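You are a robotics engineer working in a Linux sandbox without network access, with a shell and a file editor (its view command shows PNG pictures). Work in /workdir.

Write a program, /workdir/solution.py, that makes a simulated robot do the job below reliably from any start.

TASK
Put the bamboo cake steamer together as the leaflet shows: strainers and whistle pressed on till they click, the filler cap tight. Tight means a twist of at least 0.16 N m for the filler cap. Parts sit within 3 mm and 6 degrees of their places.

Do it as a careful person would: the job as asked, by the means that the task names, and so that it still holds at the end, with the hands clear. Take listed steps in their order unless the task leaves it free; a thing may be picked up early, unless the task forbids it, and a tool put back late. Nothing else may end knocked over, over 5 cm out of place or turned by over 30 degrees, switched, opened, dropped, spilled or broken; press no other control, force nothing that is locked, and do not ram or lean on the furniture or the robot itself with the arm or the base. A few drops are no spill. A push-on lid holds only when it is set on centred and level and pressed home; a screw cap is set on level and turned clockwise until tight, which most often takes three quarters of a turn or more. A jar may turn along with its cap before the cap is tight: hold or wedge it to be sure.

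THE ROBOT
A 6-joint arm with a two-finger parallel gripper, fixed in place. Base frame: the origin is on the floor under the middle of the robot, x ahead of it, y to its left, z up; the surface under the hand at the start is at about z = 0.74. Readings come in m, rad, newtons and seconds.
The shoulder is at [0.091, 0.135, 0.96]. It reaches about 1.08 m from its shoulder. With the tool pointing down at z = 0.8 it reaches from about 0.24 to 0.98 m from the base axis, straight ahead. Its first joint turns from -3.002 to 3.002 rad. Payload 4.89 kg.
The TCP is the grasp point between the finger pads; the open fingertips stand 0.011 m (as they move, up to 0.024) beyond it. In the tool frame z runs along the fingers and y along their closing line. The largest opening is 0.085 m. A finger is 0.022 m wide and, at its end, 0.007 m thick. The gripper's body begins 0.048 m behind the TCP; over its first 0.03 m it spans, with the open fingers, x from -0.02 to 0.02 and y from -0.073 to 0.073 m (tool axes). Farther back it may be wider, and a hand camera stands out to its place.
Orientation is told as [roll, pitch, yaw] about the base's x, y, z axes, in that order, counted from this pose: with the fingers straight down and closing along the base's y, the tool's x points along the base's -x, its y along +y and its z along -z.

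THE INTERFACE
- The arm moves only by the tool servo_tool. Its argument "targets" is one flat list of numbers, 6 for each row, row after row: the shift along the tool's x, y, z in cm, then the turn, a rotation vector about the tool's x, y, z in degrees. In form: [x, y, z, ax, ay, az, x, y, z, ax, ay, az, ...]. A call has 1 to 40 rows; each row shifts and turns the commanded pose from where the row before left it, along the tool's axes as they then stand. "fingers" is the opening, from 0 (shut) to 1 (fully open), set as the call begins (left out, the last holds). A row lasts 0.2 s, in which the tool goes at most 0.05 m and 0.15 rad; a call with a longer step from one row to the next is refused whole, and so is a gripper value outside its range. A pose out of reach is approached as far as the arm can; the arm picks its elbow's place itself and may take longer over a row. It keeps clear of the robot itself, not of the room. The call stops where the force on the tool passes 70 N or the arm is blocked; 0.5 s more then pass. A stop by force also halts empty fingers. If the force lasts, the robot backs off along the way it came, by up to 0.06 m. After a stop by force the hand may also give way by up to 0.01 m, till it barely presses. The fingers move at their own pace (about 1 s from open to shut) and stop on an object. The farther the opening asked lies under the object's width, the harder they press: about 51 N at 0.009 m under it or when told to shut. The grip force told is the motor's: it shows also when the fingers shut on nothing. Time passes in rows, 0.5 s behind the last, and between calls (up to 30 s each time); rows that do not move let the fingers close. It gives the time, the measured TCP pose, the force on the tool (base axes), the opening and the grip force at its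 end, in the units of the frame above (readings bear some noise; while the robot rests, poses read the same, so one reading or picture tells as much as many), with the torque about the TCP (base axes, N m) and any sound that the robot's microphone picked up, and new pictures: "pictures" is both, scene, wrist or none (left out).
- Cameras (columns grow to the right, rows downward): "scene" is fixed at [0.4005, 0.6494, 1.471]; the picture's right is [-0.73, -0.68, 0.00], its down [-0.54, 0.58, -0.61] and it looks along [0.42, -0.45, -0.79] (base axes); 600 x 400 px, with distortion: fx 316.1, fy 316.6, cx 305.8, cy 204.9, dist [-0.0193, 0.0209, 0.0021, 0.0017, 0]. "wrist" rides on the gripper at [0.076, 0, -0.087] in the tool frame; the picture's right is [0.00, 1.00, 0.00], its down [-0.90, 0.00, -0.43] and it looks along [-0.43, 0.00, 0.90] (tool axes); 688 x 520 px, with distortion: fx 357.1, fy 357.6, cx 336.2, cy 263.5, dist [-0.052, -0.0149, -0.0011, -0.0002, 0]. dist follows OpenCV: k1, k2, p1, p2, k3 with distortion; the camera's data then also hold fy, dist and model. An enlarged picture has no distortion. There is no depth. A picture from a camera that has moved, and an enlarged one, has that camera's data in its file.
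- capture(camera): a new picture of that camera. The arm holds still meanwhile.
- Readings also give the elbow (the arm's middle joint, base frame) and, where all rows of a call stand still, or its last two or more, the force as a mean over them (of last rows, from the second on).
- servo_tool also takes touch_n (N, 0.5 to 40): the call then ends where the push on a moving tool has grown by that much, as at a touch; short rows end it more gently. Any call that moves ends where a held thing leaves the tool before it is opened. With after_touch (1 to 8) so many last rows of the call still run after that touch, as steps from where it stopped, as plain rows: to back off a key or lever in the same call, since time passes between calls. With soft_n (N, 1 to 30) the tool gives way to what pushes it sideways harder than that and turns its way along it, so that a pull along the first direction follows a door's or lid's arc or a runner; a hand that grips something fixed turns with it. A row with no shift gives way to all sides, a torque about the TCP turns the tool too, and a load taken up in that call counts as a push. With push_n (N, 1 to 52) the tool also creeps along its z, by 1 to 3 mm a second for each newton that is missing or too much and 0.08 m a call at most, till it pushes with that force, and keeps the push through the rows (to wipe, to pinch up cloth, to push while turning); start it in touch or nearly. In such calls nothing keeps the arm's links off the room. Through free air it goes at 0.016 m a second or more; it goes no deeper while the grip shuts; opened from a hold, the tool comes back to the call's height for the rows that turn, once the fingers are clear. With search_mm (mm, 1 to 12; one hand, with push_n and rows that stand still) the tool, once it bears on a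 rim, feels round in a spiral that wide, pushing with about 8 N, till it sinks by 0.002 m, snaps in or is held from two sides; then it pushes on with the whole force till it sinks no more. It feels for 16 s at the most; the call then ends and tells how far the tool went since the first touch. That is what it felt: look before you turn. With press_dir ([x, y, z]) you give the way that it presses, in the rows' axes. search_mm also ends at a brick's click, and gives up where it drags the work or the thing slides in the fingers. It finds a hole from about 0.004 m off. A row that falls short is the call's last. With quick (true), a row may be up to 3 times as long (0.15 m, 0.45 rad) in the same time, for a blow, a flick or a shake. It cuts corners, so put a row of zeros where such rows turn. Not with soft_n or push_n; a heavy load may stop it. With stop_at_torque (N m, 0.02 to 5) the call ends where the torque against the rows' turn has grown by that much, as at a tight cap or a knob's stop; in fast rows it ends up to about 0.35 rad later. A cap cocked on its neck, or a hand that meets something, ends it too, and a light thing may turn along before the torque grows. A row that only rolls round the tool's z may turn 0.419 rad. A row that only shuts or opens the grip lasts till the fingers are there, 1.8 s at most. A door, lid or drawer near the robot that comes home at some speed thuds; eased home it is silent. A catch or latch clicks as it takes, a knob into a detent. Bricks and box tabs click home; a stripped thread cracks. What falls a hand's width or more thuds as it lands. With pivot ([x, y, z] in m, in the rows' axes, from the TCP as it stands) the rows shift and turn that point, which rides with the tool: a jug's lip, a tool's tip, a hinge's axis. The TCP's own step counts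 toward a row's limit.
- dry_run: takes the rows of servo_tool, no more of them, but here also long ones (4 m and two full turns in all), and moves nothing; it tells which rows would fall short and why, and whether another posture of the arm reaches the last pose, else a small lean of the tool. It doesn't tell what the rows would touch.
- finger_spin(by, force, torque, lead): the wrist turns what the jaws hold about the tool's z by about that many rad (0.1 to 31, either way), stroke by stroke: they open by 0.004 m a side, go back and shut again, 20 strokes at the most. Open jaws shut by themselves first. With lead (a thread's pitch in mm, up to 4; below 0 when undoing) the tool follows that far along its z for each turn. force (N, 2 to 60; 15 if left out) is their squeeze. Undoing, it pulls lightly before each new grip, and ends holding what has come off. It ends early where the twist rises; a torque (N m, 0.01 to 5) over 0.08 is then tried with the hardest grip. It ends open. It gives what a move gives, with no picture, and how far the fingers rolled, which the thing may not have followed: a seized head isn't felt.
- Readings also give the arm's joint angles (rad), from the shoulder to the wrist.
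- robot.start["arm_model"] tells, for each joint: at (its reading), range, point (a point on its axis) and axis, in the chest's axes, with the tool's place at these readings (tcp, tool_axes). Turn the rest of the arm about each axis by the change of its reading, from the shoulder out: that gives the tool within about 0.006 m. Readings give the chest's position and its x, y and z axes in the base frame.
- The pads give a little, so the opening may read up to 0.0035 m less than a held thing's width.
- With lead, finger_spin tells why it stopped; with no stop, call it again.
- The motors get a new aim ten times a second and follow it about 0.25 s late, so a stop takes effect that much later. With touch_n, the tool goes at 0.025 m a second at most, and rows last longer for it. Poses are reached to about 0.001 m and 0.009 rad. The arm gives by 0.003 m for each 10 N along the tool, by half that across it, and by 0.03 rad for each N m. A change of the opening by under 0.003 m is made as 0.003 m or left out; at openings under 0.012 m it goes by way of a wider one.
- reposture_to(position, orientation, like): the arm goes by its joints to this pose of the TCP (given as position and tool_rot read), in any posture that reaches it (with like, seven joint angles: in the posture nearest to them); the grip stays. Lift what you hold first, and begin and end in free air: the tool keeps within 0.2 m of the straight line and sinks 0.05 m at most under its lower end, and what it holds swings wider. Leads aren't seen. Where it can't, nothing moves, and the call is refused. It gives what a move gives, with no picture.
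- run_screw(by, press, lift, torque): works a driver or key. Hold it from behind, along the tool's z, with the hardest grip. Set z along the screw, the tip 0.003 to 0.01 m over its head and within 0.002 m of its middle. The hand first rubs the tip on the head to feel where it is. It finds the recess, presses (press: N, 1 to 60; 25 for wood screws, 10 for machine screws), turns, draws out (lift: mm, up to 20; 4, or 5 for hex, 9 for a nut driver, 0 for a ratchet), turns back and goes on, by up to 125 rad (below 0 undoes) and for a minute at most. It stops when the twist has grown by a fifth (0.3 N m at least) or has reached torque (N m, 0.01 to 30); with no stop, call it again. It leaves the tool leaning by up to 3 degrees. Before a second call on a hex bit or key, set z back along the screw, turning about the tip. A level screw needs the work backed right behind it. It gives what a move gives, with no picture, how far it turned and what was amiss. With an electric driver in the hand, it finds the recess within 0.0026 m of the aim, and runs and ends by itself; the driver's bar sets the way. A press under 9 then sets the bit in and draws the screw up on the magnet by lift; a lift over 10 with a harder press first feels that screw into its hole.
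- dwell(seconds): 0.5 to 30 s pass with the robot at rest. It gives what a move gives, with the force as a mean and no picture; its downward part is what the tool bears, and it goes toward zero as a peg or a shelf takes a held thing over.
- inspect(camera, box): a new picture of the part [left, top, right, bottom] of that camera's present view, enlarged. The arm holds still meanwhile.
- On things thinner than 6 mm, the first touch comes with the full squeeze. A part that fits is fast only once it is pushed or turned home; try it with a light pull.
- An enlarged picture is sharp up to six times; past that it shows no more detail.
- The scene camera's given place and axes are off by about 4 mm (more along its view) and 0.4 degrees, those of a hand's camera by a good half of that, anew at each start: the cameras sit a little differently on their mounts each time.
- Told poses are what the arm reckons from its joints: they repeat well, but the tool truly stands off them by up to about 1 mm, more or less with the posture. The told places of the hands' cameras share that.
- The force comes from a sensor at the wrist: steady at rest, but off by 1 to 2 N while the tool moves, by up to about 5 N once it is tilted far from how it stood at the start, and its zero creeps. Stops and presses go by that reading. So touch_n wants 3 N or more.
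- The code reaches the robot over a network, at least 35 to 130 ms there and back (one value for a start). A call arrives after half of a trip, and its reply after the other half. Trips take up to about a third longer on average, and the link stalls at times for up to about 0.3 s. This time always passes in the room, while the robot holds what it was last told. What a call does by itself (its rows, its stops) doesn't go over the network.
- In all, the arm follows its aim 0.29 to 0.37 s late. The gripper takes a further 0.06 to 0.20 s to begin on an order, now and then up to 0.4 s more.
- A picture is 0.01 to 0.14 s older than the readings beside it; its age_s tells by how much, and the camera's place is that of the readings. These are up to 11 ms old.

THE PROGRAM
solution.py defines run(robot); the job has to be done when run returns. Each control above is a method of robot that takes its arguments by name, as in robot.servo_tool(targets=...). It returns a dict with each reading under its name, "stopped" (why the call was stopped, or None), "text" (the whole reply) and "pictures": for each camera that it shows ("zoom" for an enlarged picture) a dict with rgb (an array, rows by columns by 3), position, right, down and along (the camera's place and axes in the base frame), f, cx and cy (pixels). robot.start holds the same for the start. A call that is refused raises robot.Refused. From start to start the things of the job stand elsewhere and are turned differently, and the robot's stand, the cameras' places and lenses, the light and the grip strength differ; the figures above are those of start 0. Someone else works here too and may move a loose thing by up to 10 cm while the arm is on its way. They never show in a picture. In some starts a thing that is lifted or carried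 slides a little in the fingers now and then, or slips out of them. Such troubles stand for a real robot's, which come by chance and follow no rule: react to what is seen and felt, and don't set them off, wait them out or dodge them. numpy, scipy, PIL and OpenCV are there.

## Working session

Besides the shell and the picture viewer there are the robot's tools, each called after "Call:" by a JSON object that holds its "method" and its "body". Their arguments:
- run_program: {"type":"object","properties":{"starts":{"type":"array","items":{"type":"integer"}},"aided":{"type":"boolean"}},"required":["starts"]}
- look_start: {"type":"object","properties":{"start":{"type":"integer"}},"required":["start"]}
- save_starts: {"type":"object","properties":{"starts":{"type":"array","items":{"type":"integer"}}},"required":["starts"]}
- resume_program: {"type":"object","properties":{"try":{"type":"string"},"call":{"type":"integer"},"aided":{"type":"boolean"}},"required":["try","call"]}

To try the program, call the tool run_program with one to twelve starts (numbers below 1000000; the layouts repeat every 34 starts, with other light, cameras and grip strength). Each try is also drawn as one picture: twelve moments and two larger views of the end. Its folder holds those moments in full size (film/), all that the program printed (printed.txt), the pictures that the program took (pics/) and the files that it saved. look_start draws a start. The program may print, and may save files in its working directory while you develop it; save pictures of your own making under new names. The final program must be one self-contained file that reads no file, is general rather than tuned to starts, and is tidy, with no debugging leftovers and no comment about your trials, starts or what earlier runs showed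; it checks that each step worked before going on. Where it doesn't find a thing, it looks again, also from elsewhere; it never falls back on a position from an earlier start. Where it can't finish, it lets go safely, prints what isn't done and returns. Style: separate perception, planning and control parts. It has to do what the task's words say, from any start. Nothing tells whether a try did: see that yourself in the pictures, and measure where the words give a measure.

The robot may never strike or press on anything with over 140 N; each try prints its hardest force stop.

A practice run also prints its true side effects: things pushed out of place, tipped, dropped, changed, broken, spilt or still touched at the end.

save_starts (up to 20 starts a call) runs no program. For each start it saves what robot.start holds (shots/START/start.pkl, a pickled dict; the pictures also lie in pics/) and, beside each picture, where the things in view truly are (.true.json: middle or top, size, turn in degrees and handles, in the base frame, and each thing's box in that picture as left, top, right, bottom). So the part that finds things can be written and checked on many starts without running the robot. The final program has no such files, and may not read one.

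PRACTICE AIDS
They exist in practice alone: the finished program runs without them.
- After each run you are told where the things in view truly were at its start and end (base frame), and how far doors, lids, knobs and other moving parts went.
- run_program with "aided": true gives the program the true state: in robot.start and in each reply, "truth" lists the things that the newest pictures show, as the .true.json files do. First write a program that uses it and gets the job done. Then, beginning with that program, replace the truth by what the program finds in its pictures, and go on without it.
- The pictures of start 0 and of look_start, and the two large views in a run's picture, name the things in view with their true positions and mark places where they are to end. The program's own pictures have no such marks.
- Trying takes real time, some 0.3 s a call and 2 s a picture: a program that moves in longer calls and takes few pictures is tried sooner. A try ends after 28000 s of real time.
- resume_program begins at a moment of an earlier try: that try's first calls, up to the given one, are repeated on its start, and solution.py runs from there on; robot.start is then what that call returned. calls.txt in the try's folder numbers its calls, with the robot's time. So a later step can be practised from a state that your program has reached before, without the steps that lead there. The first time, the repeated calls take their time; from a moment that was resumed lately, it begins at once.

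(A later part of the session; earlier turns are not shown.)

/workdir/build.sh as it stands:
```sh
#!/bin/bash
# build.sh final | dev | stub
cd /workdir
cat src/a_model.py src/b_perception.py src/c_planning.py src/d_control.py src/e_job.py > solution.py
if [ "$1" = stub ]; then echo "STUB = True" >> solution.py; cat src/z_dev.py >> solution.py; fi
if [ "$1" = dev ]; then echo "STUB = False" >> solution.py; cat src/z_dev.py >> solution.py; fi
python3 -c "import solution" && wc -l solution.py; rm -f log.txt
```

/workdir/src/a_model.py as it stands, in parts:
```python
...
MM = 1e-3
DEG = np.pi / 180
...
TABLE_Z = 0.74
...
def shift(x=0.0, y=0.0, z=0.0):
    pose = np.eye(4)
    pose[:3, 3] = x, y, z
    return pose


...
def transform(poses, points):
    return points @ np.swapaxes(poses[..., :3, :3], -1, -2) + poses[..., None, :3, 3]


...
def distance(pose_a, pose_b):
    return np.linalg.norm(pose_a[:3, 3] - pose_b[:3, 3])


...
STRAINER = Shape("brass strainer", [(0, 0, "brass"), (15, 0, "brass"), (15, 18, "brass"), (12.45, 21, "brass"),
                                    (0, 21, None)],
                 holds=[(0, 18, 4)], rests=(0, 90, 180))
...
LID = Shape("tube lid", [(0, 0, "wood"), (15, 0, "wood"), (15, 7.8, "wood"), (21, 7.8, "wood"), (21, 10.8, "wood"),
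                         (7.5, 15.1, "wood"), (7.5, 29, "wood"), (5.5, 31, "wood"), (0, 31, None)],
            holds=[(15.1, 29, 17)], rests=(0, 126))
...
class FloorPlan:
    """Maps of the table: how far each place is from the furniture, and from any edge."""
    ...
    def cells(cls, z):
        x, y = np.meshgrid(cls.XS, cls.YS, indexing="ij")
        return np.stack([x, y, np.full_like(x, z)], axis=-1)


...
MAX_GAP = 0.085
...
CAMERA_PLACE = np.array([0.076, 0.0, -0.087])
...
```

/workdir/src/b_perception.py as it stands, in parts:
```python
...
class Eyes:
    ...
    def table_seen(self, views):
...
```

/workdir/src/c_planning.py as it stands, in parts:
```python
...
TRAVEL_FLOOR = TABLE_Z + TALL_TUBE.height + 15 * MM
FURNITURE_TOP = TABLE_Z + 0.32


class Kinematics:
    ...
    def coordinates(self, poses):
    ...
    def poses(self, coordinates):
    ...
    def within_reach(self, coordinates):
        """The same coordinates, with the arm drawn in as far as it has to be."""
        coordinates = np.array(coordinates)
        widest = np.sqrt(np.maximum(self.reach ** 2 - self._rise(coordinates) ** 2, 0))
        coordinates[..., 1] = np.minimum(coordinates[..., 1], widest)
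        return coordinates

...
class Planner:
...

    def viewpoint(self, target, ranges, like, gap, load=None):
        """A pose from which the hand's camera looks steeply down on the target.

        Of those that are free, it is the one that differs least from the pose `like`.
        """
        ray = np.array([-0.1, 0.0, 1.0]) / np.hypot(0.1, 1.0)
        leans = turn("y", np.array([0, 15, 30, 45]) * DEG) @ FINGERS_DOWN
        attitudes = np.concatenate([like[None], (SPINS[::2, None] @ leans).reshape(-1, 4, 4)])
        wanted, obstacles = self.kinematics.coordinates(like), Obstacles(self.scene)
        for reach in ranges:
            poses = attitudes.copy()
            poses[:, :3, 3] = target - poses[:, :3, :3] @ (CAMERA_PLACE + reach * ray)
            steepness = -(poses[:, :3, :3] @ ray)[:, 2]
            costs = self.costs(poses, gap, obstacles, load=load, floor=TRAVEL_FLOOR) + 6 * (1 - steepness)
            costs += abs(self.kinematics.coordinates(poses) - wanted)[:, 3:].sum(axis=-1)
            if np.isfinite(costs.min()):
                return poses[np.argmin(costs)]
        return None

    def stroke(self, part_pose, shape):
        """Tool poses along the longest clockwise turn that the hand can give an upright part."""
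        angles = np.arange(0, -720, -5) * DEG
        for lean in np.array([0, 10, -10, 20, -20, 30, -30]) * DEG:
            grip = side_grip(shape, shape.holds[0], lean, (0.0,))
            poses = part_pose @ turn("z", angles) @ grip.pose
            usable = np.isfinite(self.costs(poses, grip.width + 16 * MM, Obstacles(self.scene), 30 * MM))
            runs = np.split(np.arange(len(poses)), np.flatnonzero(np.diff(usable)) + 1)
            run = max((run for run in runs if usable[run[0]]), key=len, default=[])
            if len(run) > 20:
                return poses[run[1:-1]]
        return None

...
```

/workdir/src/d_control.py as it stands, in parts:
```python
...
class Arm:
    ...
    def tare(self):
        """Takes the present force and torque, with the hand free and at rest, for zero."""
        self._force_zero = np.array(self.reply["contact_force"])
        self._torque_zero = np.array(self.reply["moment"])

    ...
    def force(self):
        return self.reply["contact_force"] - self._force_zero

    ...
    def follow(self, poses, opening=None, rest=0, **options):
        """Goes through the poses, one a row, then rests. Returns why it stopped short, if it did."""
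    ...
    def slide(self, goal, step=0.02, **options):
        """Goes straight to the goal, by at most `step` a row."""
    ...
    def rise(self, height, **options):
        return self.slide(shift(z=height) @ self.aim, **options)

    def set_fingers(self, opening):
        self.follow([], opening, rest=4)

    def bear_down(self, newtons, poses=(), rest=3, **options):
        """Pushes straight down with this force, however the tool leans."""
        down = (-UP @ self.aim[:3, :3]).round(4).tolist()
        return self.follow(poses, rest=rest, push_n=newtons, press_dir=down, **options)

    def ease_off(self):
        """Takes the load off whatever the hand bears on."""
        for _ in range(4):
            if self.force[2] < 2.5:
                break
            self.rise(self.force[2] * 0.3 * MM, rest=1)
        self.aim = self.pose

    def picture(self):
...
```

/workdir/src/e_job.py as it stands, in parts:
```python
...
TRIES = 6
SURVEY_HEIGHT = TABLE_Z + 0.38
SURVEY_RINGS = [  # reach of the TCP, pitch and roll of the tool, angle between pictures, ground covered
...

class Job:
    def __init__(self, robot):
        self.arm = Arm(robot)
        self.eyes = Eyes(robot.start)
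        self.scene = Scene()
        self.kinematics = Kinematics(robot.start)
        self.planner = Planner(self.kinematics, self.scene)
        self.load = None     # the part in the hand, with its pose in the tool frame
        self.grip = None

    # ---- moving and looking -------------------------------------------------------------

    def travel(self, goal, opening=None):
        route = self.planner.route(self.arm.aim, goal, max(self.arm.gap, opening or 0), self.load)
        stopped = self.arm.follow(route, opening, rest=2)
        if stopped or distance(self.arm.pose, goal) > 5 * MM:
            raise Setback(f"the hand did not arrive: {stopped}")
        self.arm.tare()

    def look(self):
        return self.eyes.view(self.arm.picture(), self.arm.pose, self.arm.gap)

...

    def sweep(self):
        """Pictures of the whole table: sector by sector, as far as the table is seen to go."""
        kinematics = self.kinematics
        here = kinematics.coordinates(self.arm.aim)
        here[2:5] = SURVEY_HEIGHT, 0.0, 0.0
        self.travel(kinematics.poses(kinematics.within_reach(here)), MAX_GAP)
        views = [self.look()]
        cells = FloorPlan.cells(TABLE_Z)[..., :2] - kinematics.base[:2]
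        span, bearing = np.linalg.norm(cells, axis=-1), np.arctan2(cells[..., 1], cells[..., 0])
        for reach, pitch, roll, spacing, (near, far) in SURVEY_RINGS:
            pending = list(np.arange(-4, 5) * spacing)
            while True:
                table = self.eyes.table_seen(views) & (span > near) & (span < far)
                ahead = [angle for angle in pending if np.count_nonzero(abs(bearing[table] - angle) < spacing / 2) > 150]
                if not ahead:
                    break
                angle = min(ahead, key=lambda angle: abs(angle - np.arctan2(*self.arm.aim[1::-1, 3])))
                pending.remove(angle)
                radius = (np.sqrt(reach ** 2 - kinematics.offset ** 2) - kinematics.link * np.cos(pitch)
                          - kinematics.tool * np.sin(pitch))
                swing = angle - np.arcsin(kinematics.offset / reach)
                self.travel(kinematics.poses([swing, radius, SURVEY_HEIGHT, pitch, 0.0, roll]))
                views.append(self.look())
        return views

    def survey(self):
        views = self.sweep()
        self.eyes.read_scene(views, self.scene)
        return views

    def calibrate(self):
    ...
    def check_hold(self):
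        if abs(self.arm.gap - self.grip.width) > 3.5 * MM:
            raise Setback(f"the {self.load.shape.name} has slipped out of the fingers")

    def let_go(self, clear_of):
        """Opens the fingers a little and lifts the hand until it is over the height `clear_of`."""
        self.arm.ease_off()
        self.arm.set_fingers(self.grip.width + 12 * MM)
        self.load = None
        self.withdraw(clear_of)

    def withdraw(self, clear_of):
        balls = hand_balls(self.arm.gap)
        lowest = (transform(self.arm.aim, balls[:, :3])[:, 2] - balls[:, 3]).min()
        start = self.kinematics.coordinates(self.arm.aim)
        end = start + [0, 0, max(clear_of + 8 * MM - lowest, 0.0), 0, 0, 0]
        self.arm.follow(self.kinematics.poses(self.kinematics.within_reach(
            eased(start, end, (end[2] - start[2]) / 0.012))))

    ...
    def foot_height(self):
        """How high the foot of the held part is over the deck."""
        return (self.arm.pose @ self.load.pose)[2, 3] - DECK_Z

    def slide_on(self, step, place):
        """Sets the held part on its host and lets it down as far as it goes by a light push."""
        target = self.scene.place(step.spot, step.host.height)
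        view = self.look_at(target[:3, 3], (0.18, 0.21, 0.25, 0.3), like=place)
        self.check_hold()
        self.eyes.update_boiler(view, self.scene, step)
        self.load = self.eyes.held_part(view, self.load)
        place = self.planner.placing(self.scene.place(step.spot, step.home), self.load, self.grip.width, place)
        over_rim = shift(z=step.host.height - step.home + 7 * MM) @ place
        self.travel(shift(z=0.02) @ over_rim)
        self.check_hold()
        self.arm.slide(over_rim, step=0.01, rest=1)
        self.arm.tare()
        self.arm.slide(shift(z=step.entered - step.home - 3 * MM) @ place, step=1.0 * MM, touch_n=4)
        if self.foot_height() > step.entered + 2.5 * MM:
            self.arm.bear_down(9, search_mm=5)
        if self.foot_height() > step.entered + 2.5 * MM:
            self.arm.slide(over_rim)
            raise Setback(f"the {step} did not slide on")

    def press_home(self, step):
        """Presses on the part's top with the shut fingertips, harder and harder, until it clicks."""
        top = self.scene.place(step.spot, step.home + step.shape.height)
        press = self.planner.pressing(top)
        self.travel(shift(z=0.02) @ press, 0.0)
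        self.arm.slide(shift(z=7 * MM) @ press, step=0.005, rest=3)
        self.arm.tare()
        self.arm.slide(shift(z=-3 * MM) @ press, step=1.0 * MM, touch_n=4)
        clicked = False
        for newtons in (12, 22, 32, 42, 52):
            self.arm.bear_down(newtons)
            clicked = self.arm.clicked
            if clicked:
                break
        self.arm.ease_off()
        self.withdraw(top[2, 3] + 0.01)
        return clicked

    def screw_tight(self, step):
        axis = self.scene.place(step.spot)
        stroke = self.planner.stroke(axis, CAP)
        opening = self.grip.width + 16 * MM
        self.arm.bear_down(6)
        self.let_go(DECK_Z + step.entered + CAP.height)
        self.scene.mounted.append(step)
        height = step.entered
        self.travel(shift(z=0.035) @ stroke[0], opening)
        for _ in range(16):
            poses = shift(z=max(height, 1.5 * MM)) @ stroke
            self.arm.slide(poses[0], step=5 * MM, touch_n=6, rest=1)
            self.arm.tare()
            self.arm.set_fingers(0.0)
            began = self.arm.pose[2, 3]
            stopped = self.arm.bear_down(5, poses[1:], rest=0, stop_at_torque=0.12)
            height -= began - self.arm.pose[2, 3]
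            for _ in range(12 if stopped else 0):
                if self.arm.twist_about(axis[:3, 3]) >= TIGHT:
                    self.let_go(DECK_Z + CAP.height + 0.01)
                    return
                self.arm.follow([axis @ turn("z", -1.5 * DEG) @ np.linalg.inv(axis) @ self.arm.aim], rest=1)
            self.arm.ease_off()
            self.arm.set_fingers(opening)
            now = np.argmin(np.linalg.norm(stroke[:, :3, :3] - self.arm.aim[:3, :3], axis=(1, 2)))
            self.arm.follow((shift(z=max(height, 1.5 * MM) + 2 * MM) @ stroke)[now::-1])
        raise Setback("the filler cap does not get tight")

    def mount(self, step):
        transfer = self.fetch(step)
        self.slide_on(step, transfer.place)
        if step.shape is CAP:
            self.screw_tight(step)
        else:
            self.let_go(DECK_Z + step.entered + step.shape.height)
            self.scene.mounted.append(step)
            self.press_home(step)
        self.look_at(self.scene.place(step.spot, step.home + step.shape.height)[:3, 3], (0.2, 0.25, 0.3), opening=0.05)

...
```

View /workdir/work/a.png

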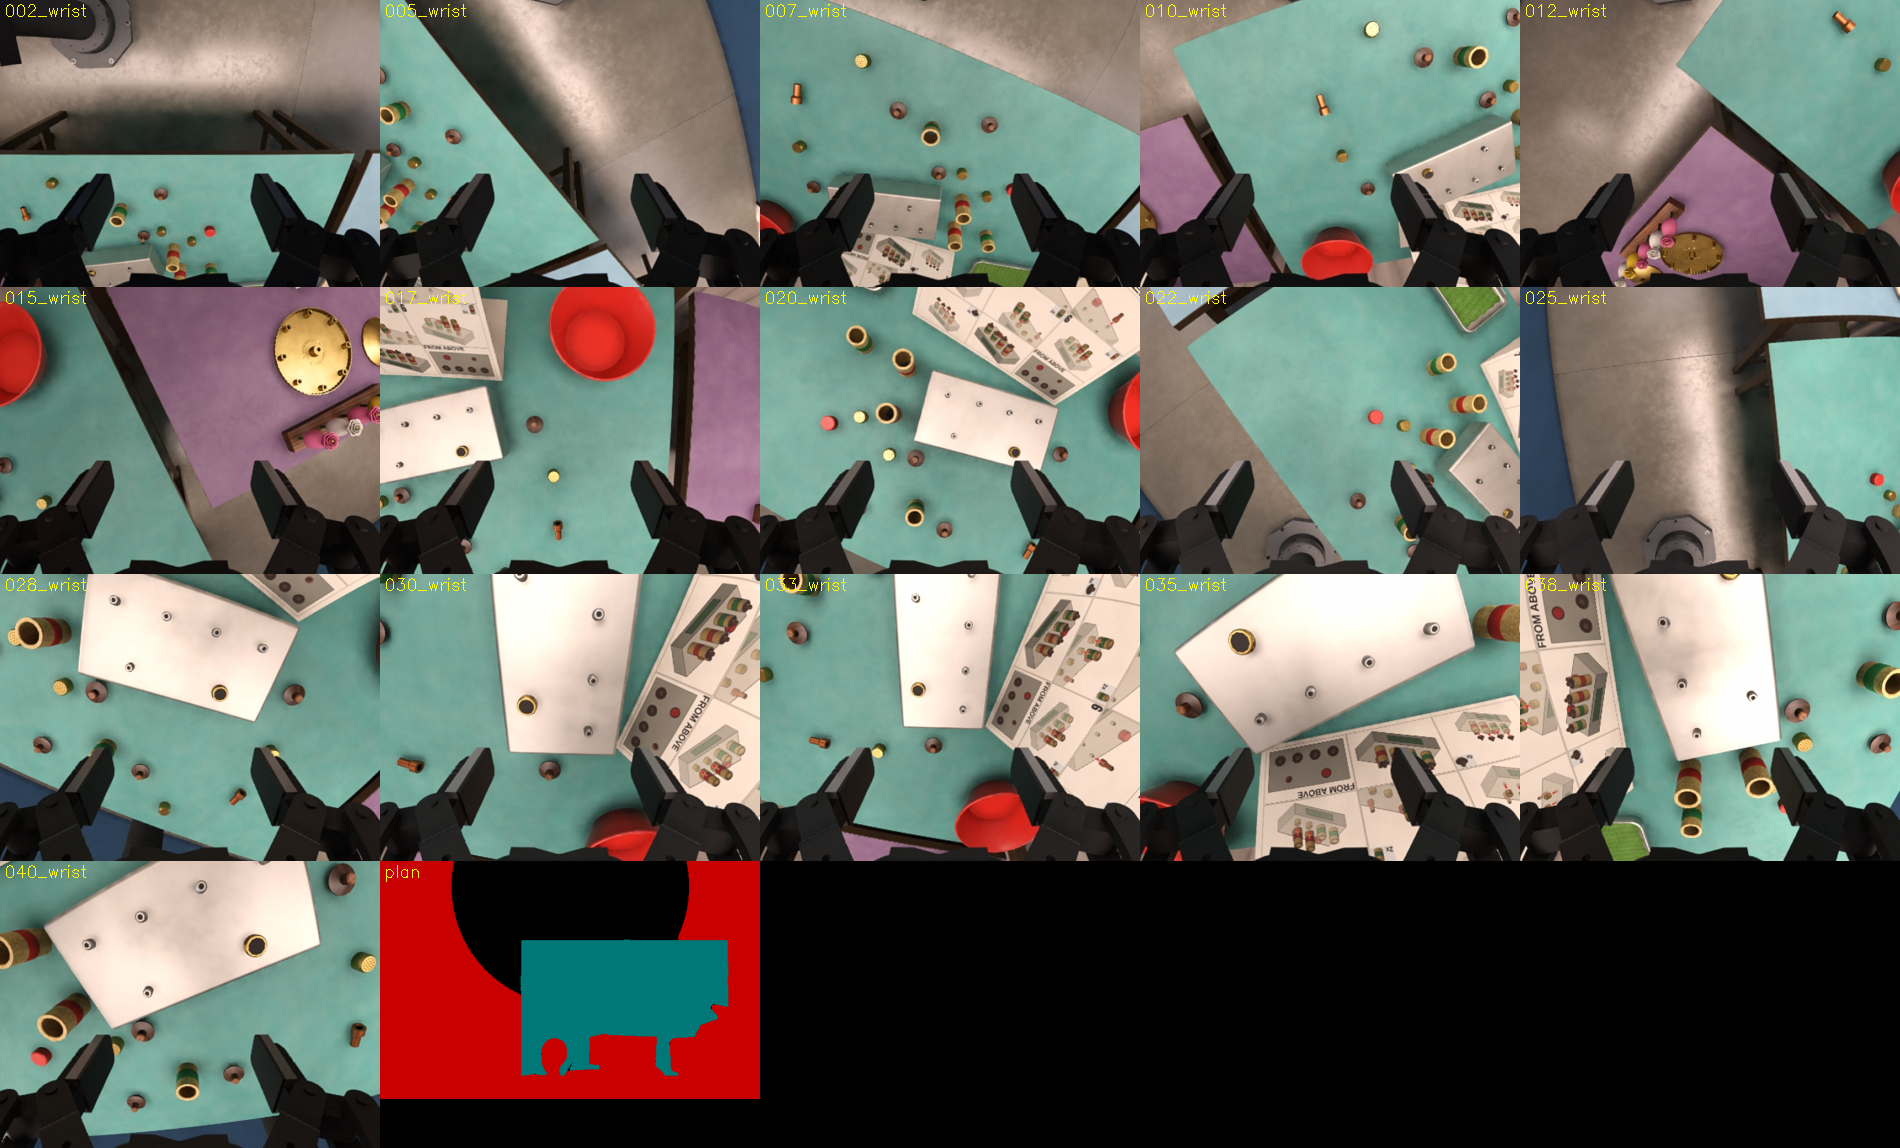

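```bash
cd /workdir/src && python3 - <<'EOF'
s=open('e_job.py').read()
a=s.index('    def sweep(self'); b=s.index('    def survey(self')
s=s[:a]+'''    def sweep(self):
        """Pictures of the whole table, taken along two arcs as far as the table is seen to go."""
        here = self.kinematics.coordinates(self.arm.aim)
        here[2:5] = SURVEY_HEIGHT, 0.0, 0.0
        self.travel(self.kinematics.poses(self.kinematics.within_reach(here)), MAX_GAP)
        views = [self.look()]
        self.sweeps += 1
        for pending in self.planner.survey_arcs(stagger=self.sweeps % 2 == 0):
            while True:
                outline = self.eyes.table_outline(views)
                ahead = [i for i, pose in enumerate(pending)
                         if cv2.pointPolygonTest(outline, transform(pose, CAMERA_PLACE[None])[0, :2], True) > -0.1]
                if not ahead:
                    break
                self.travel(pending.pop(min(ahead, key=lambda i: distance(pending[i], self.arm.aim))))
                views.append(self.look())
        return views

'''+s[b:]
a=s.index('SURVEY_HEIGHT ='); b=s.index('\n\nclass Job')
s=s[:a]+s[b:]
s=s.replace("        self.grip = None\n","        self.grip = None\n        self.sweeps = 0\n")
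s=s.replace('''        if self.foot_height() > step.entered + 2.5 * MM:
            self.arm.bear_down(9, search_mm=5)
''','''        if step.entered + 2.5 * MM < self.foot_height() < step.host.height - 2.5 * MM:
            self.arm.bear_down(10, rest=8)
        if self.foot_height() > step.entered + 2.5 * MM:
            self.arm.bear_down(9, search_mm=5)
''')
s=s.replace('''        self.travel(shift(z=0.02) @ press, 0.0)
        self.arm.slide(shift(z=7 * MM) @ press, step=0.005, rest=3)
        self.arm.tare()
''','''        self.travel(shift(z=7 * MM) @ press, 0.0)
''')
s=s.replace('''        for newtons in (12, 22, 32, 42, 52):''','''        for newtons in (12,) if step.shape is LID else (14, 27, 40, 52):''')
s=s.replace('''        self.arm.ease_off()
        self.withdraw(top[2, 3] + 0.01)''','''        self.withdraw(top[2, 3] + 0.01)''')
s=s.replace('''            self.press_home(step)
''','''            if step.host is not STRAINER:
                self.press_home(step)
''')
s=s.replace('''        self.travel(shift(z=0.02) @ over_rim)
        self.check_hold()
        self.arm.slide(over_rim, step=0.01, rest=1)
        self.arm.tare()
''','''        self.travel(over_rim)
        self.check_hold()
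''')
s=s.replace("step=1.0 * MM, touch_n=4)\n        if step.entered","step=1.2 * MM, touch_n=4)\n        if step.entered")
s=s.replace('''            self.arm.follow((shift(z=max(height, 1.5 * MM) + 2 * MM) @ stroke)[now::-1])''','''            upright = stroke[0, 2, 2] < -0.999
            self.arm.follow((shift(z=max(height, 1.5 * MM) + 2 * MM) @ stroke)[:now + 1:3 if upright else 1][::-1])''')
s=s.replace('''        self.sweep()


def run''','''

def run''')
open('e_job.py','w').write(s)
s=open('c_planning.py').read()
s=s.replace('''FURNITURE_TOP = TABLE_Z + 0.32
''','''FURNITURE_TOP = TABLE_Z + 0.32
SURVEY_HEIGHT = TABLE_Z + 0.42
''')
s=s.replace("angles = np.arange(0, -720, -5) * DEG","angles = np.arange(0, -720, -6) * DEG").replace("if len(run) > 20:","if len(run) > 16:")
a=s.index('    def viewpoint(')
s=s[:a]+'''    def survey_arcs(self, stagger):
        """Poses on an inner and an outer arc from which the camera looks straight down."""
        arcs = []
        for radius, pitch, roll, spacing in ((0.52, -10, 0, 36), (0.63, 17, 168, 26)):
            swings = (np.arange(-5, 5) + (0.5 if stagger else 0.0)) * spacing * DEG
            arc = [[swing, radius, SURVEY_HEIGHT, pitch * DEG, 0.0, roll * DEG] for swing in swings if abs(swing) < 2.4]
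            arcs.append(list(self.kinematics.poses(arc)))
        return arcs

'''+s[a:]
open('c_planning.py','w').write(s)
s=open('b_perception.py').read()
s+='''    def table_outline(self, views):
        points = FloorPlan.cells(TABLE_Z)[self.table_seen(views)][:, :2]
        return cv2.convexHull(points.astype(np.float32))

'''
open('b_perception.py','w').write(s)
s=open('d_control.py').read()
s=s.replace('''        for _ in range(4):
            if self.force[2] < 2.5:
                break
            self.rise(self.force[2] * 0.3 * MM, rest=1)
        self.aim = self.pose
''','''        if self.force[2] > 3:
            self.rise(self.force[2] * 0.3 * MM)
''')
s=s.replace("self.follow([], opening, rest=4)","self.follow([], opening, rest=1)")
open('d_control.py','w').write(s)
s=open('e_job.py').read()
s=s.replace("stopped = self.arm.follow(route, opening, rest=2)","stopped = self.arm.follow(route, opening, rest=1)")
open('e_job.py','w').write(s)
EOF
/workdir/build.sh stub
```

```text
1167 solution.py
```

Call:
{"method": "run_program", "body": {"starts": [7,8,10,32], "aided": true}}

```text
start 7: the program ran to its end; ended at 763 s after 328 calls; force stops 0; side effects: none; picture: runs/010_start7/film.png
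truly, at the start (base frame, m): putu boiler middle [0.763, 0.39, 0.779], turned -90.0 degrees; short bamboo tube middle [0.83, 0.619, 0.768], turned -64.0 degrees; tube lid middle [0.554, 0.631, 0.755], turned -108.0 degrees; short bamboo tube middle [0.615, 0.267, 0.768], turned 8.0 degrees; tube lid middle [0.557, 0.531, 0.755], turned -164.0 degrees; tall bamboo tube middle [0.671, 0.766, 0.78], turned -178.0 degrees; tube lid middle [0.572, 0.412, 0.755], turned -122.0 degrees; tall bamboo tube middle [0.712, 0.112, 0.78], turned -99.0 degrees; tube lid middle [0.654, 0.036, 0.755], turned -146.0 degrees; brass strainer middle [0.683, 0.674, 0.75], turned -165.0 degrees; brass strainer middle [0.448, 0.201, 0.75], turned -12.0 degrees; brass strainer middle [0.637, 0.456, 0.75], turned -128.0 degrees; brass strainer middle [0.823, 0.124, 0.75], turned 15.0 degrees; filler cap middle [0.716, 0.613, 0.749], turned 129.0 degrees; steam whistle middle [0.648, 0.368, 0.751], turned 45.0 degrees
truly, at the end (base frame, m): putu boiler middle [0.763, 0.39, 0.779], turned -90.0 degrees; short bamboo tube middle [0.728, 0.425, 0.834], turned 150.0 degrees; tube lid middle [0.728, 0.355, 0.893], turned -60.0 degrees; short bamboo tube middle [0.728, 0.496, 0.834], turned 121.0 degrees; tube lid middle [0.728, 0.286, 0.893], turned -113.0 degrees; tall bamboo tube middle [0.728, 0.286, 0.846], turned 38.0 degrees; tube lid middle [0.728, 0.425, 0.869], turned -60.0 degrees; tall bamboo tube middle [0.728, 0.355, 0.846], turned -7.0 degrees; tube lid middle [0.727, 0.496, 0.869], turned -45.0 degrees; filler cap middle [0.808, 0.46, 0.816], turned 44.0 degrees; steam whistle middle [0.808, 0.32, 0.829], turned -154.0 degrees; steamer leaflet middle [1.081, 0.404, 0.873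], turned -91.0 degrees
calls 328 pics 58 real 823 cpu 12

start 8: the program ran to its end; ended at 906 s after 392 calls; force stops 0; side effects: none; picture: runs/010_start8/film.png
truly, at the start (base frame, m): putu boiler middle [0.734, 0.422, 0.779], turned -76.0 degrees; short bamboo tube middle [0.547, 0.66, 0.768], turned -11.0 degrees; tube lid middle [0.546, 0.226, 0.755], turned -109.0 degrees; short bamboo tube middle [0.592, 0.086, 0.768], turned -164.0 degrees; tube lid middle [0.653, 0.183, 0.755], turned -72.0 degrees; tall bamboo tube middle [0.471, 0.62, 0.78], turned 109.0 degrees; tube lid middle [0.53, 0.459, 0.755], turned -56.0 degrees; tall bamboo tube middle [0.442, 0.235, 0.78], turned -5.0 degrees; tube lid middle [0.564, 0.338, 0.755], turned -103.0 degrees; brass strainer middle [0.583, 0.552, 0.75], turned 81.0 degrees; brass strainer middle [0.823, 0.029, 0.75], turned 10.0 degrees; brass strainer middle [0.722, 0.715, 0.75], turned 98.0 degrees; brass strainer middle [0.853, 0.126, 0.75], turned 127.0 degrees; filler cap middle [0.721, 0.638, 0.749], turned -58.0 degrees; steam whistle middle [0.789, 0.144, 0.751], turned -64.0 degrees
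truly, at the end (base frame, m): putu boiler middle [0.734, 0.422, 0.779], turned -76.0 degrees; short bamboo tube middle [0.692, 0.447, 0.834], turned 40.0 degrees; tube lid middle [0.692, 0.447, 0.869], turned -16.0 degrees; short bamboo tube middle [0.675, 0.516, 0.834], turned 148.0 degrees; tube lid middle [0.726, 0.311, 0.893], turned 6.0 degrees; tall bamboo tube middle [0.709, 0.379, 0.846], turned 156.0 degrees; tube lid middle [0.675, 0.516, 0.869], turned 14.0 degrees; tall bamboo tube middle [0.726, 0.311, 0.846], turned 81.0 degrees; tube lid middle [0.709, 0.379, 0.893], turned -24.0 degrees; filler cap middle [0.761, 0.5, 0.816], turned 0.0 degrees; steam whistle middle [0.497, -0.08, 0.751], turned -102.0 degrees; steamer leaflet middle [1.011, 0.362, 0.873], turned -96.0 degrees
steam whistle: the hand met something on its way down to the steam whistle
steam whistle: the hand met something on its way down to the steam whistle
brass strainer 2: the hand did not arrive: None
brass strainer 2: the fingers did not close on the brass strainer
calls 392 pics 91 real 913 cpu 13

start 10: the program ran to its end; ended at 1015 s after 420 calls; force stops 0; side effects: none; picture: runs/010_start10/film.png
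truly, at the start (base frame, m): putu boiler middle [0.873, 0.299, 0.779], turned -105.0 degrees; short bamboo tube middle [0.636, 0.411, 0.768], turned -138.0 degrees; tube lid middle [0.753, 0.513, 0.755], turned 162.0 degrees; short bamboo tube middle [0.698, -0.011, 0.768], turned 60.0 degrees; tube lid middle [0.575, 0.128, 0.755], turned 146.0 degrees; tall bamboo tube middle [0.743, 0.608, 0.78], turned 50.0 degrees; tube lid middle [0.705, 0.283, 0.755], turned -138.0 degrees; tall bamboo tube middle [1.008, 0.031, 0.78], turned 107.0 degrees; tube lid middle [0.717, 0.203, 0.755], turned 0.0 degrees; brass strainer middle [0.635, 0.515, 0.75], turned 28.0 degrees; brass strainer middle [0.831, 0.008, 0.75], turned 91.0 degrees; brass strainer middle [0.901, 0.593, 0.75], turned 79.0 degrees; brass strainer middle [0.942, 0.098, 0.75], turned -108.0 degrees; filler cap middle [0.65, 0.581, 0.749], turned 115.0 degrees; steam whistle middle [0.684, 0.135, 0.751], turned 99.0 degrees
truly, at the end (base frame, m): putu boiler middle [0.873, 0.299, 0.779], turned -105.0 degrees; short bamboo tube middle [0.848, 0.342, 0.834], turned -105.0 degrees; tube lid middle [0.848, 0.343, 0.869], turned -143.0 degrees; short bamboo tube middle [0.866, 0.41, 0.834], turned 128.0 degrees; tube lid middle [0.866, 0.409, 0.869], turned 30.0 degrees; tall bamboo tube middle [0.83, 0.275, 0.846], turned -114.0 degrees; tube lid middle [0.83, 0.275, 0.893], turned -23.0 degrees; tall bamboo tube middle [0.811, 0.207, 0.846], turned 179.0 degrees; tube lid middle [0.812, 0.208, 0.893], turned 113.0 degrees; filler cap middle [0.934, 0.355, 0.816], turned 85.0 degrees; steam whistle middle [0.538, -0.054, 0.751], turned 11.0 degrees; steamer leaflet middle [1.13, 0.291, 0.873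], turned -89.0 degrees
steam whistle: the hand did not arrive: None
steam whistle: the hand met something on its way down to the steam whistle
brass strainer 2: the hand did not arrive: None
brass strainer 2: the brass strainer 2 did not slide on
calls 420 pics 89 real 1029 cpu 15

start 32: the program ran to its end; ended at 216 s after 86 calls; force stops 0; side effects: putu whistle is still touched; picture: runs/010_start32/film.png
truly, at the start (base frame, m): putu boiler middle [0.663, 0.49, 0.779], turned -90.0 degrees; short bamboo tube middle [0.772, 0.734, 0.768], turned 156.0 degrees; tube lid middle [0.444, 0.277, 0.755], turned 26.0 degrees; short bamboo tube middle [0.8, 0.418, 0.768], turned 86.0 degrees; tube lid middle [0.52, 0.54, 0.755], turned 22.0 degrees; tall bamboo tube middle [0.466, 0.725, 0.78], turned -88.0 degrees; tube lid middle [0.534, 0.667, 0.755], turned -117.0 degrees; tall bamboo tube middle [0.586, 0.292, 0.78], turned -115.0 degrees; tube lid middle [0.433, 0.532, 0.755], turned -81.0 degrees; brass strainer middle [0.67, 0.734, 0.75], turned -20.0 degrees; brass strainer middle [0.521, 0.399, 0.75], turned 81.0 degrees; brass strainer middle [0.456, 0.657, 0.75], turned -105.0 degrees; brass strainer middle [0.557, 0.162, 0.75], turned 78.0 degrees; filler cap middle [0.569, 0.768, 0.749], turned 56.0 degrees; steam whistle middle [0.791, 0.549, 0.751], turned 103.0 degrees
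truly, at the end (base frame, m): putu boiler middle [0.663, 0.49, 0.779], turned -90.0 degrees; short bamboo tube middle [0.772, 0.734, 0.768], turned 156.0 degrees; tube lid middle [0.444, 0.277, 0.755], turned 26.0 degrees; short bamboo tube middle [0.8, 0.418, 0.768], turned 86.0 degrees; tall bamboo tube middle [0.586, 0.292, 0.78], turned -115.0 degrees; tube lid middle [0.433, 0.532, 0.755], turned -81.0 degrees; brass strainer middle [0.557, 0.162, 0.75], turned 78.0 degrees; filler cap middle [0.708, 0.56, 0.816], turned 159.0 degrees; steam whistle middle [0.617, 0.089, 0.859], turned 8.0 degrees; flour basin middle [0.94, 0.05, 0.781], turned -90.0 degrees
steam whistle: the hand did not arrive: None
tion.py", line 1017, in mount
    transfer = self.fetch(step)
  File "solution.py", line 939, in fetch
    self.put_down(rest, self.pick_up(part, rest, first).place)
    ~~~~~~~~~~~~~^^^^^^^^^^^^^^^^^^^^^^^^^^^^^^^^^^^^^^^^^^^^^
  File "solution.py", line 920, in put_down
    self.travel(shift(z=TRAVEL_FLOOR - TABLE_Z) @ place)
    ~~~~~~~~~~~^^^^^^^^^^^^^^^^^^^^^^^^^^^^^^^^^^^^^^^^^
  File "solution.py", line 815, in travel
    raise Setback(f"the hand did not arrive: {stopped}")
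<run_path>.Setback: the hand did not arrive: None

During handling of the above exception, another exception occurred:

Traceback (most recent call last):
  File "solution.py", line 1162, in run
    job.run()
    ~~~~~~~^^
  File "solution.py", line 1048, in run
    self.recover()
    ~~~~~~~~~~~~^^
  File "solution.py", line 1034, in recover
    self.put_down(rest, place)
    ~~~~~~~~~~~~~^^^^^^^^^^^^^
  File "solution.py", line 920, in put_down
    self.travel(shift(z=TRAVEL_FLOOR - TABLE_Z) @ place)
    ~~~~~~~~~~~^^^^^^^^^^^^^^^^^^^^^^^^^^^^^^^^^^^^^^^^^
  File "solution.py", line 815, in travel
    raise Setback(f"the hand did not arrive: {stopped}")
<run_path>.Setback: the hand did not arrive: None

calls 86 pics 18 real 250 cpu 8
```

```bash
cd /workdir/runs; for d in 01[0-3]*; do echo == $d; cat $d/printed.txt; grep -E 'RESULT|SLID|MOVED|OUT OF|left the|leaves' $d/log.txt | cut -c1-150 | sed 's/  */ /g' | awk '/RESULT/{if($0 ~ /tilt 0/) next} {print}'; done
```

```text
== 010_start10
steam whistle: the hand did not arrive: None
steam whistle: the hand met something on its way down to the steam whistle
brass strainer 2: the hand did not arrive: None
brass strainer 2: the brass strainer 2 did not slide on
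calls 420 pics 89 real 1029 cpu 15
 PART MOVED steam whistle [ 0.54 -0.06 0.7509] [0.54, -0.057, 0.751] 97 6.0
== 010_start32
steam whistle: the hand did not arrive: None
tion.py", line 1017, in mount
    transfer = self.fetch(step)
  File "solution.py", line 939, in fetch
    self.put_down(rest, self.pick_up(part, rest, first).place)
    ~~~~~~~~~~~~~^^^^^^^^^^^^^^^^^^^^^^^^^^^^^^^^^^^^^^^^^^^^^
  File "solution.py", line 920, in put_down
    self.travel(shift(z=TRAVEL_FLOOR - TABLE_Z) @ place)
    ~~~~~~~~~~~^^^^^^^^^^^^^^^^^^^^^^^^^^^^^^^^^^^^^^^^^
  File "solution.py", line 815, in travel
    raise Setback(f"the hand did not arrive: {stopped}")
<run_path>.Setback: the hand did not arrive: None

During handling of the above exception, another exception occurred:

Traceback (most recent call last):
  File "solution.py", line 1162, in run
    job.run()
    ~~~~~~~^^
  File "solution.py", line 1048, in run
    self.recover()
    ~~~~~~~~~~~~^^
  File "solution.py", line 1034, in recover
    self.put_down(rest, place)
    ~~~~~~~~~~~~~^^^^^^^^^^^^^
  File "solution.py", line 920, in put_down
    self.travel(shift(z=TRAVEL_FLOOR - TABLE_Z) @ place)
    ~~~~~~~~~~~^^^^^^^^^^^^^^^^^^^^^^^^^^^^^^^^^^^^^^^^^
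  File "solution.py", line 815, in travel
    raise Setback(f"the hand did not arrive: {stopped}")
<run_path>.Setback: the hand did not arrive: None

calls 86 pics 18 real 250 cpu 8
== 010_start7
calls 328 pics 58 real 823 cpu 12
 IN HAND steam whistle off mm [-0.8 1.1 1.8] tilt 40 expected 40.0 SLID
 IN HAND brass strainer off mm [-1.3 1.4 1.1] tilt 0 expected 0.1 SLID
 IN HAND tube lid off mm [-2. 0.9 -0.4] tilt 0 expected 0.1 SLID
== 010_start8
steam whistle: the hand met something on its way down to the steam whistle
steam whistle: the hand met something on its way down to the steam whistle
brass strainer 2: the hand did not arrive: None
brass strainer 2: the fingers did not close on the brass strainer
calls 392 pics 91 real 913 cpu 13
 PART MOVED steam whistle [ 0.5 -0.08 0.7509] [0.498, -0.081, 0.751] 97 -97.0
 IN HAND tube lid off mm [ 1.8 -1. 0.1] tilt 0 expected 0.2 SLID
```

```bash
cd /workdir/runs; f(){ grep -v PIC $1/log.txt | awk "/===== $2/{c++} c==$3" | grep -v sweep | sed -n "$4" | cut -c1-190 | sed 's/  */ /g'; }; echo S8; f 010_start8 'steam' 1 1,22p; echo;  f 010_start8 'brass strainer 2' 1 1,12p;  echo S10; f 010_start10 steam 1 1,12p; echo; f 010_start10 'brass strainer 2' 1 1,12p; echo S32; f 010_start32 steam 1 1,22p
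```

```text
S8
===== steam whistle
78 t198 travel<pick_up<fetch 26 {'fingers': 0.518} p [0.7852 0.1576 0.8563] F [0.3 1.4 0.9] M [-0.2 0.06 -0.02] gap 0.0435 
80 t199 slide<pick_up<fetch 2 p [0.7826 0.1576 0.8573] F [ 0.4 0.7 -0.4] M [-0.11 0.07 -0.03] gap 0.0435 
81 t204 slide<pick_up<fetch 20 {'touch_n': 5} p [0.7823 0.1567 0.7681] F [0.8 0.4 0.1] M [-0.05 0.11 0. ] gap 0.0435 
82 t206 set_fingers<pick_up<fetch 1 {'fingers': 0.0} p [0.7823 0.1567 0.7682] F [0.8 0.7 0.2] M [-0.07 0.09 0. ] gap 0.0241 
83 t208 slide<pick_up<fetch 6 p [0.7831 0.1574 0.857 ] F [ 0.8 0.1 -0.3] M [-0.02 0.12 -0.06] gap 0.0241 
84 t213 travel<put_down<fetch 23 p [ 0.4898 -0.0696 0.8611] F [ 0.4 0.6 -0.5] M [-0.1 0.05 -0.04] gap 0.0241 
85 t215 slide<put_down<fetch 5 p [ 0.4902 -0.0697 0.7782] F [0.5 0.5 0.6] M [-0.05 0.09 -0.02] gap 0.0241 
86 t218 slide<put_down<fetch 14 {'touch_n': 3} p [ 0.4899 -0.0698 0.7683] F [0.5 0.4 0.4] M [-0.08 0.02 -0.01] gap 0.0241 STOP stopped in row 12: the force on the tool changed by as much a
87 t219 set_fingers<let_go<put_down<fetch 1 {'fingers': 0.424} p [ 0.4899 -0.0698 0.7683] F [-0.2 1. 0.8] M [-0.14 -0.06 -0.02] gap 0.0367 
88 t222 withdraw<let_go<put_down<fetch 11 p [ 0.4895 -0.0696 0.8654] F [ 0.9 -0.2 -0.4] M [ 0. 0.15 -0.01] gap 0.0367 
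89 t225 travel<pick_up<fetch 11 {'fingers': 0.418} p [ 0.5175 -0.0965 0.8564] F [ 1.1 3.9 -0.1] M [-0.29 0.13 0.38] gap 0.0367 
 PART MOVED steam whistle [ 0.5 -0.08 0.7509] [0.498, -0.081, 0.751] 97 -97.0
91 t228 travel<pick_up<fetch 11 {'fingers': 0.418} p [ 0.495 -0.1054 0.8566] F [ 0.5 2. -0.6] M [-0.04 0.04 -0.03] gap 0.0367 
93 t230 slide<pick_up<fetch 2 p [ 0.4949 -0.1054 0.8566] F [ 0.6 1.9 -0.7] M [-0.02 0.05 0. ] gap 0.0367 
94 t234 slide<pick_up<fetch 20 {'touch_n': 5} p [ 0.4949 -0.1053 0.7761] F [ 0.7 1.5 -1. ] M [0.06 0.04 0.01] gap 0.0367 STOP stopped in row 19: the force on the tool changed by as much as
95 t236 slide<pick_up<fetch 5 p [ 0.4944 -0.1059 0.8575] F [ 0.3 2.5 -1.6] M [ 0.05 0.03 -0.05] gap 0.0367 
 SCENE 9 views [('short bamboo tube', [0.547, 0.66, 0.768], 0), ('tube lid', [0.546, 0.226, 0.755], 0), ('short bamboo tube', [0.592, 0.086, 0.768], 0), ('tube lid', [0.653, 0.183, 0.755],

===== brass strainer 2
155 t367 travel<pick_up<fetch 11 {'fingers': 0.588} p [0.5835 0.5518 0.8558] F [1.4 0.5 0.2] M [-0.04 0.19 -0.03] gap 0.05 
157 t369 slide<pick_up<fetch 2 p [0.5836 0.5518 0.8558] F [1.2 0.4 0.3] M [-0.03 0.16 -0.02] gap 0.05 
158 t373 slide<pick_up<fetch 19 {'touch_n': 5} p [0.5839 0.5522 0.7675] F [0.6 0. 0.4] M [-0.01 0.09 -0.02] gap 0.05 
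159 t375 set_fingers<pick_up<fetch 1 {'fingers': 0.0} p [0.5839 0.5523 0.7677] F [ 0.4 -0.3 0.8] M [ 0.01 0.06 -0.01] gap 0.0292 
160 t377 slide<pick_up<fetch 6 p [0.5832 0.5518 0.8553] F [ 0.8 0.2 -1.3] M [-0.04 0.11 -0.03] gap 0.0292 
161 t382 travel<look_at<slide_on 22 p [0.7007 0.5052 0.9104] F [-0.6 -0.3 -0.4] M [ 0.02 -0.08 -0.04] gap 0.0292 
 IN HAND brass strainer off mm [ 1.2 -0.5 -0.6] tilt 0 expected 0.2 
163 t385 travel<slide_on 10 p [0.6925 0.448 0.8531] F [ 0.5 0.4 -0.7] M [-0.08 0.1 -0.03] gap 0.0292 
164 t388 slide<slide_on 18 {'touch_n': 4} p [0.692 0.448 0.8438] F [-0.3 0.8 0.7] M [-0.07 0.08 -0.03] gap 0.0292 STOP stopped in row 11: the force on the tool changed by as much as was
165 t391 bear_down<slide_on 3 {'push_n': 9, 'search_mm': 5} p [0.691 0.4483 0.8346] F [0.3 1. 1.4] M [-0.16 0.14 -0.03] gap 0.0292 STOP stopped in row 3: it sank and bears again, or is he
166 t393 set_fingers<let_go 1 {'fingers': 0.494} p [0.691 0.4483 0.8346] F [ 0.6 0.8 -0.3] M [-0.13 0.08 -0.03] gap 0.0425 
S10
===== steam whistle
110 t254 travel<pick_up<fetch 21 {'fingers': 0.518} p [0.6906 0.1158 0.8578] F [ 0.7 0.6 -0.2] M [-0.09 0.12 0. ] gap 0.044 
 SCENE 8 views [('short bamboo tube', [0.636, 0.411, 0.768], 0), ('tube lid', [0.753, 0.513, 0.755], 0), ('short bamboo tube', [0.698, -0.011, 0.768], 0), ('tube lid', [0.575, 0.128, 0.755

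===== brass strainer 2
182 t431 travel<pick_up<fetch 22 {'fingers': 0.588} p [0.6353 0.5149 0.8565] F [ 0.9 0. -0.3] M [0. 0.12 0. ] gap 0.0503 
184 t433 slide<pick_up<fetch 2 p [0.6354 0.5148 0.8564] F [ 0.9 0.2 -0.2] M [-0.03 0.1 0.01] gap 0.0503 
185 t437 slide<pick_up<fetch 19 {'touch_n': 5} p [0.6346 0.5151 0.7685] F [0.5 0.4 0. ] M [-0.07 0.07 0.02] gap 0.0503 
186 t439 set_fingers<pick_up<fetch 1 {'fingers': 0.0} p [0.6345 0.5151 0.7686] F [0.3 0.3 0.1] M [-0.07 0.07 0.02] gap 0.03 
187 t441 slide<pick_up<fetch 6 p [0.6345 0.5149 0.8562] F [ 0.3 0.6 -1.8] M [-0.1 0.05 -0.01] gap 0.03 
188 t444 travel<look_at<slide_on 14 p [0.8482 0.3991 0.9103] F [ 0.1 0.7 -0.8] M [-0.13 0.01 0. ] gap 0.03 
 IN HAND brass strainer off mm [-0.8 0.1 1.3] tilt 0 expected 0.5 
190 t448 travel<slide_on 13 p [0.8482 0.3414 0.8523] F [ 0.1 0.3 -0.3] M [-0.07 0.02 0.01] gap 0.03 
191 t453 slide<slide_on 18 {'touch_n': 4} p [0.8482 0.3412 0.8357] F [0.6 0.1 0.9] M [-0.04 0.06 0. ] gap 0.03 STOP stopped in row 18: the force on the tool changed by as much as was ask 
192 t454 set_fingers<let_go 1 {'fingers': 0.494} p [0.8482 0.3413 0.8358] F [0.6 0.2 0.3] M [-0.04 0.06 0.01] gap 0.0422 
193 t456 withdraw<let_go 5 p [0.8479 0.3413 0.8587] F [ 0.5 0.5 -0.6] M [-0.08 0.06 -0.02] gap 0.0422 
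S32
===== steam whistle
79 t191 travel<pick_up<fetch 16 {'fingers': 0.776} p [0.7887 0.5509 0.8581] F [-0.2 0.2 0.5] M [-0.03 0. -0.04] gap 0.0656 
81 t192 slide<pick_up<fetch 2 p [0.7886 0.551 0.858 ] F [ 0. -0.3 0.3] M [ 0.04 0.02 -0.01] gap 0.0656 
82 t197 slide<pick_up<fetch 19 {'touch_n': 5} p [0.7891 0.5508 0.7687] F [0.9 0.3 0.1] M [-0.02 0.13 -0.01] gap 0.0656 
83 t199 set_fingers<pick_up<fetch 1 {'fingers': 0.0} p [0.789 0.5509 0.7687] F [ 0.8 -1. 0.7] M [ 0.14 0.12 -0.01] gap 0.0461 
84 t201 slide<pick_up<fetch 6 p [0.7889 0.5512 0.858 ] F [ 0.2 -0.2 -0.4] M [ 0.03 0.04 -0.02] gap 0.0461 
85 t208 travel<put_down<fetch 32 p [ 0.6317 -0.0042 0.863 ] F [-0.3 -0.9 -1.1] M [ 0.14 -0.05 0.02] gap 0.0461 
86 t216 travel<put_down<recover 37 p [0.636 0.0902 0.8583] F [-0.4 0.9 -4.5] M [-0.1 0.45 0.23] gap 0.0461 
```

```bash
cd /workdir/runs; f(){ grep -v PIC $1/log.txt | awk "/===== $2/{c++} c==$3" | grep -v sweep | sed -n "$4" | cut -c1-190 | sed 's/  */ /g'; }; echo S8; f 010_start8 'brass strainer 2' 1 13,17p;  echo S10; f 010_start10 'brass strainer 2' 1 13,17p; f 010_start10 steam 2 1,18p; grep -E '^(85|86) ' 010_start32/calls.txt | cut -c1-400;  grep -E '^ *110\b' 010_start10/calls.txt | cut -c1-600; head -c 600 010_start10/calls.txt
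```

```text
S8
167 t395 withdraw<let_go 5 p [0.6909 0.4487 0.8582] F [ 0. 0.7 -0.9] M [-0.12 0. -0.03] gap 0.0425 
168 t400 travel<press_home 20 {'fingers': 0.0} p [0.6912 0.4479 0.8578] F [ 0.5 0.2 -0.5] M [-0.05 0.06 -0.03] gap 0.0 
169 t402 slide<press_home 11 {'touch_n': 4} p [0.6914 0.448 0.8518] F [0.7 0.1 1. ] M [-0.02 0.07 0. ] gap 0.0 STOP stopped in row 10: the force on the tool changed by as much as was ask
170 t404 bear_down<press_home 3 {'push_n': 14} p [0.6916 0.4482 0.8517] F [-1.1 -0.9 13.9] M [-0.03 0.19 -0.01] gap 0.0 
171 t405 bear_down<press_home 3 {'push_n': 27} p [0.6916 0.4482 0.8515] F [-4. -0.3 26.9] M [-0.05 0.29 0. ] gap 0.0 
S10
194 t460 travel<press_home 17 {'fingers': 0.0} p [0.8482 0.3414 0.8578] F [0.3 0.4 0.3] M [-0.07 0.04 0.02] gap 0.0 
195 t463 slide<press_home 11 {'touch_n': 4} p [0.8479 0.3415 0.8516] F [0.6 0.6 1. ] M [-0.1 0.06 0.01] gap 0.0 STOP stopped in row 11: the force on the tool changed by as much as was ask
196 t464 bear_down<press_home 3 {'push_n': 14} p [0.8479 0.3415 0.8514] F [-2.2 -0.7 14.1] M [-0.09 0.17 0.01] gap 0.0 
197 t466 bear_down<press_home 3 {'push_n': 27} p [0.848 0.3414 0.8513] F [-4.9 -1.5 26.4] M [-0.12 0.31 0. ] gap 0.0 
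198 t467 bear_down<press_home 3 {'push_n': 40} p [0.8475 0.3413 0.8504] F [-8.2 -2.5 37.1] M [-0.18 0.46 0.02] gap 0.0 HEARD snap 
===== steam whistle
127 t299 travel<pick_up<fetch 35 {'fingers': 0.518} p [0.6865 0.1191 0.8569] F [-0.4 0.6 -0.2] M [-0.1 -0.03 0.02] gap 0.044 
129 t300 slide<pick_up<fetch 2 p [0.6864 0.1193 0.8568] F [0. 0.2 0.2] M [-0.05 0.02 0.02] gap 0.044 
130 t305 slide<pick_up<fetch 20 {'touch_n': 5} p [0.6867 0.12 0.7678] F [0.6 0.2 0.3] M [-0.05 0.09 0.01] gap 0.044 
131 t306 set_fingers<pick_up<fetch 1 {'fingers': 0.0} p [0.6867 0.12 0.768 ] F [ 0.3 -0.1 0.7] M [0. 0.09 0.02] gap 0.0237 
132 t309 slide<pick_up<fetch 7 p [0.6862 0.1206 0.8578] F [ 0.4 0.1 -1.7] M [-0.04 0.06 0. ] gap 0.0237 
133 t316 travel<put_down<fetch 31 p [ 0.5292 -0.0485 0.8619] F [ 0.4 0.2 -0.5] M [-0.06 0.06 0.01] gap 0.0237 
134 t318 slide<put_down<fetch 5 p [ 0.5288 -0.0486 0.7791] F [ 0.2 0.4 -0.9] M [-0.06 0.04 0.02] gap 0.0237 
135 t321 slide<put_down<fetch 14 {'touch_n': 3} p [ 0.5291 -0.0487 0.7681] F [0.4 0.4 0. ] M [-0.1 0.03 0.02] gap 0.0237 STOP stopped in row 13: the force on the tool changed by as much 
136 t322 set_fingers<let_go<put_down<fetch 1 {'fingers': 0.424} p [ 0.5291 -0.0487 0.7681] F [-0.2 0.5 -0.3] M [-0.09 -0.02 0.02] gap 0.0363 
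137 t325 withdraw<let_go<put_down<fetch 11 p [ 0.5285 -0.0482 0.8668] F [ 0.1 -0.1 -1.3] M [-0.01 0.03 -0.01] gap 0.0363 
138 t328 travel<pick_up<fetch 11 {'fingers': 0.418} p [ 0.5567 -0.0771 0.8569] F [-1.6 2.6 -3.1] M [0.03 0.07 0.07] gap 0.0363 
 PART MOVED steam whistle [ 0.54 -0.06 0.7509] [0.54, -0.057, 0.751] 97 6.0
140 t331 travel<pick_up<fetch 11 {'fingers': 0.418} p [ 0.5638 -0.0533 0.859 ] F [-1.3 0.3 -3.2] M [-0.11 0.15 0.08] gap 0.0363 
142 t333 slide<pick_up<fetch 2 p [ 0.5638 -0.0534 0.859 ] F [-1.3 0.2 -3.1] M [-0.11 0.15 0.07] gap 0.0363 
143 t337 slide<pick_up<fetch 20 {'touch_n': 5} p [ 0.5633 -0.0535 0.7773] F [-1. 0.2 -3.9] M [-0.1 0.27 0.06] gap 0.0363 STOP stopped in row 19: the force on the tool changed by as muc
144 t339 slide<pick_up<fetch 5 p [ 0.5636 -0.0548 0.8599] F [-0.3 0.4 -2.9] M [-0.11 0.25 0.07] gap 0.0363 
 SCENE 8 views [('short bamboo tube', [0.636, 0.411, 0.768], 0), ('tube lid', [0.753, 0.513, 0.755], 0), ('short bamboo tube', [0.698, -0.011, 0.768], 0), ('tube lid', [0.575, 0.128, 0.755
85 207.9 s servo_tool
86 216.1 s servo_tool
110 254.2 s servo_tool
1 1.8 s servo_tool
2 1.9 s capture
3 4.4 s servo_tool
4 4.5 s capture
5 7.9 s servo_tool
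6 8.0 s capture
7 13.3 s servo_tool
8 13.4 s capture
9 19.4 s servo_tool
10 19.5 s capture
11 22.9 s servo_tool
12 23.1 s capture
13 26.6 s servo_tool
14 26.7 s capture
15 30.2 s servo_tool
16 30.3 s capture
17 34.9 s servo_tool
18 35.0 s capture
19 38.6 s servo_tool
20 38.7 s capture
21 40.9 s servo_tool
22 41.0 s capture
23 43.5 s servo_tool
24 43.6 s capture
25 49.6 s servo_tool
26 49.9 s capture
27 53.3 s servo_tool
28 53.4 s capture
29 58.4 s servo_tool
30 58.5 s capture
31 59.7 s servo_tool
32 64.3 s
```

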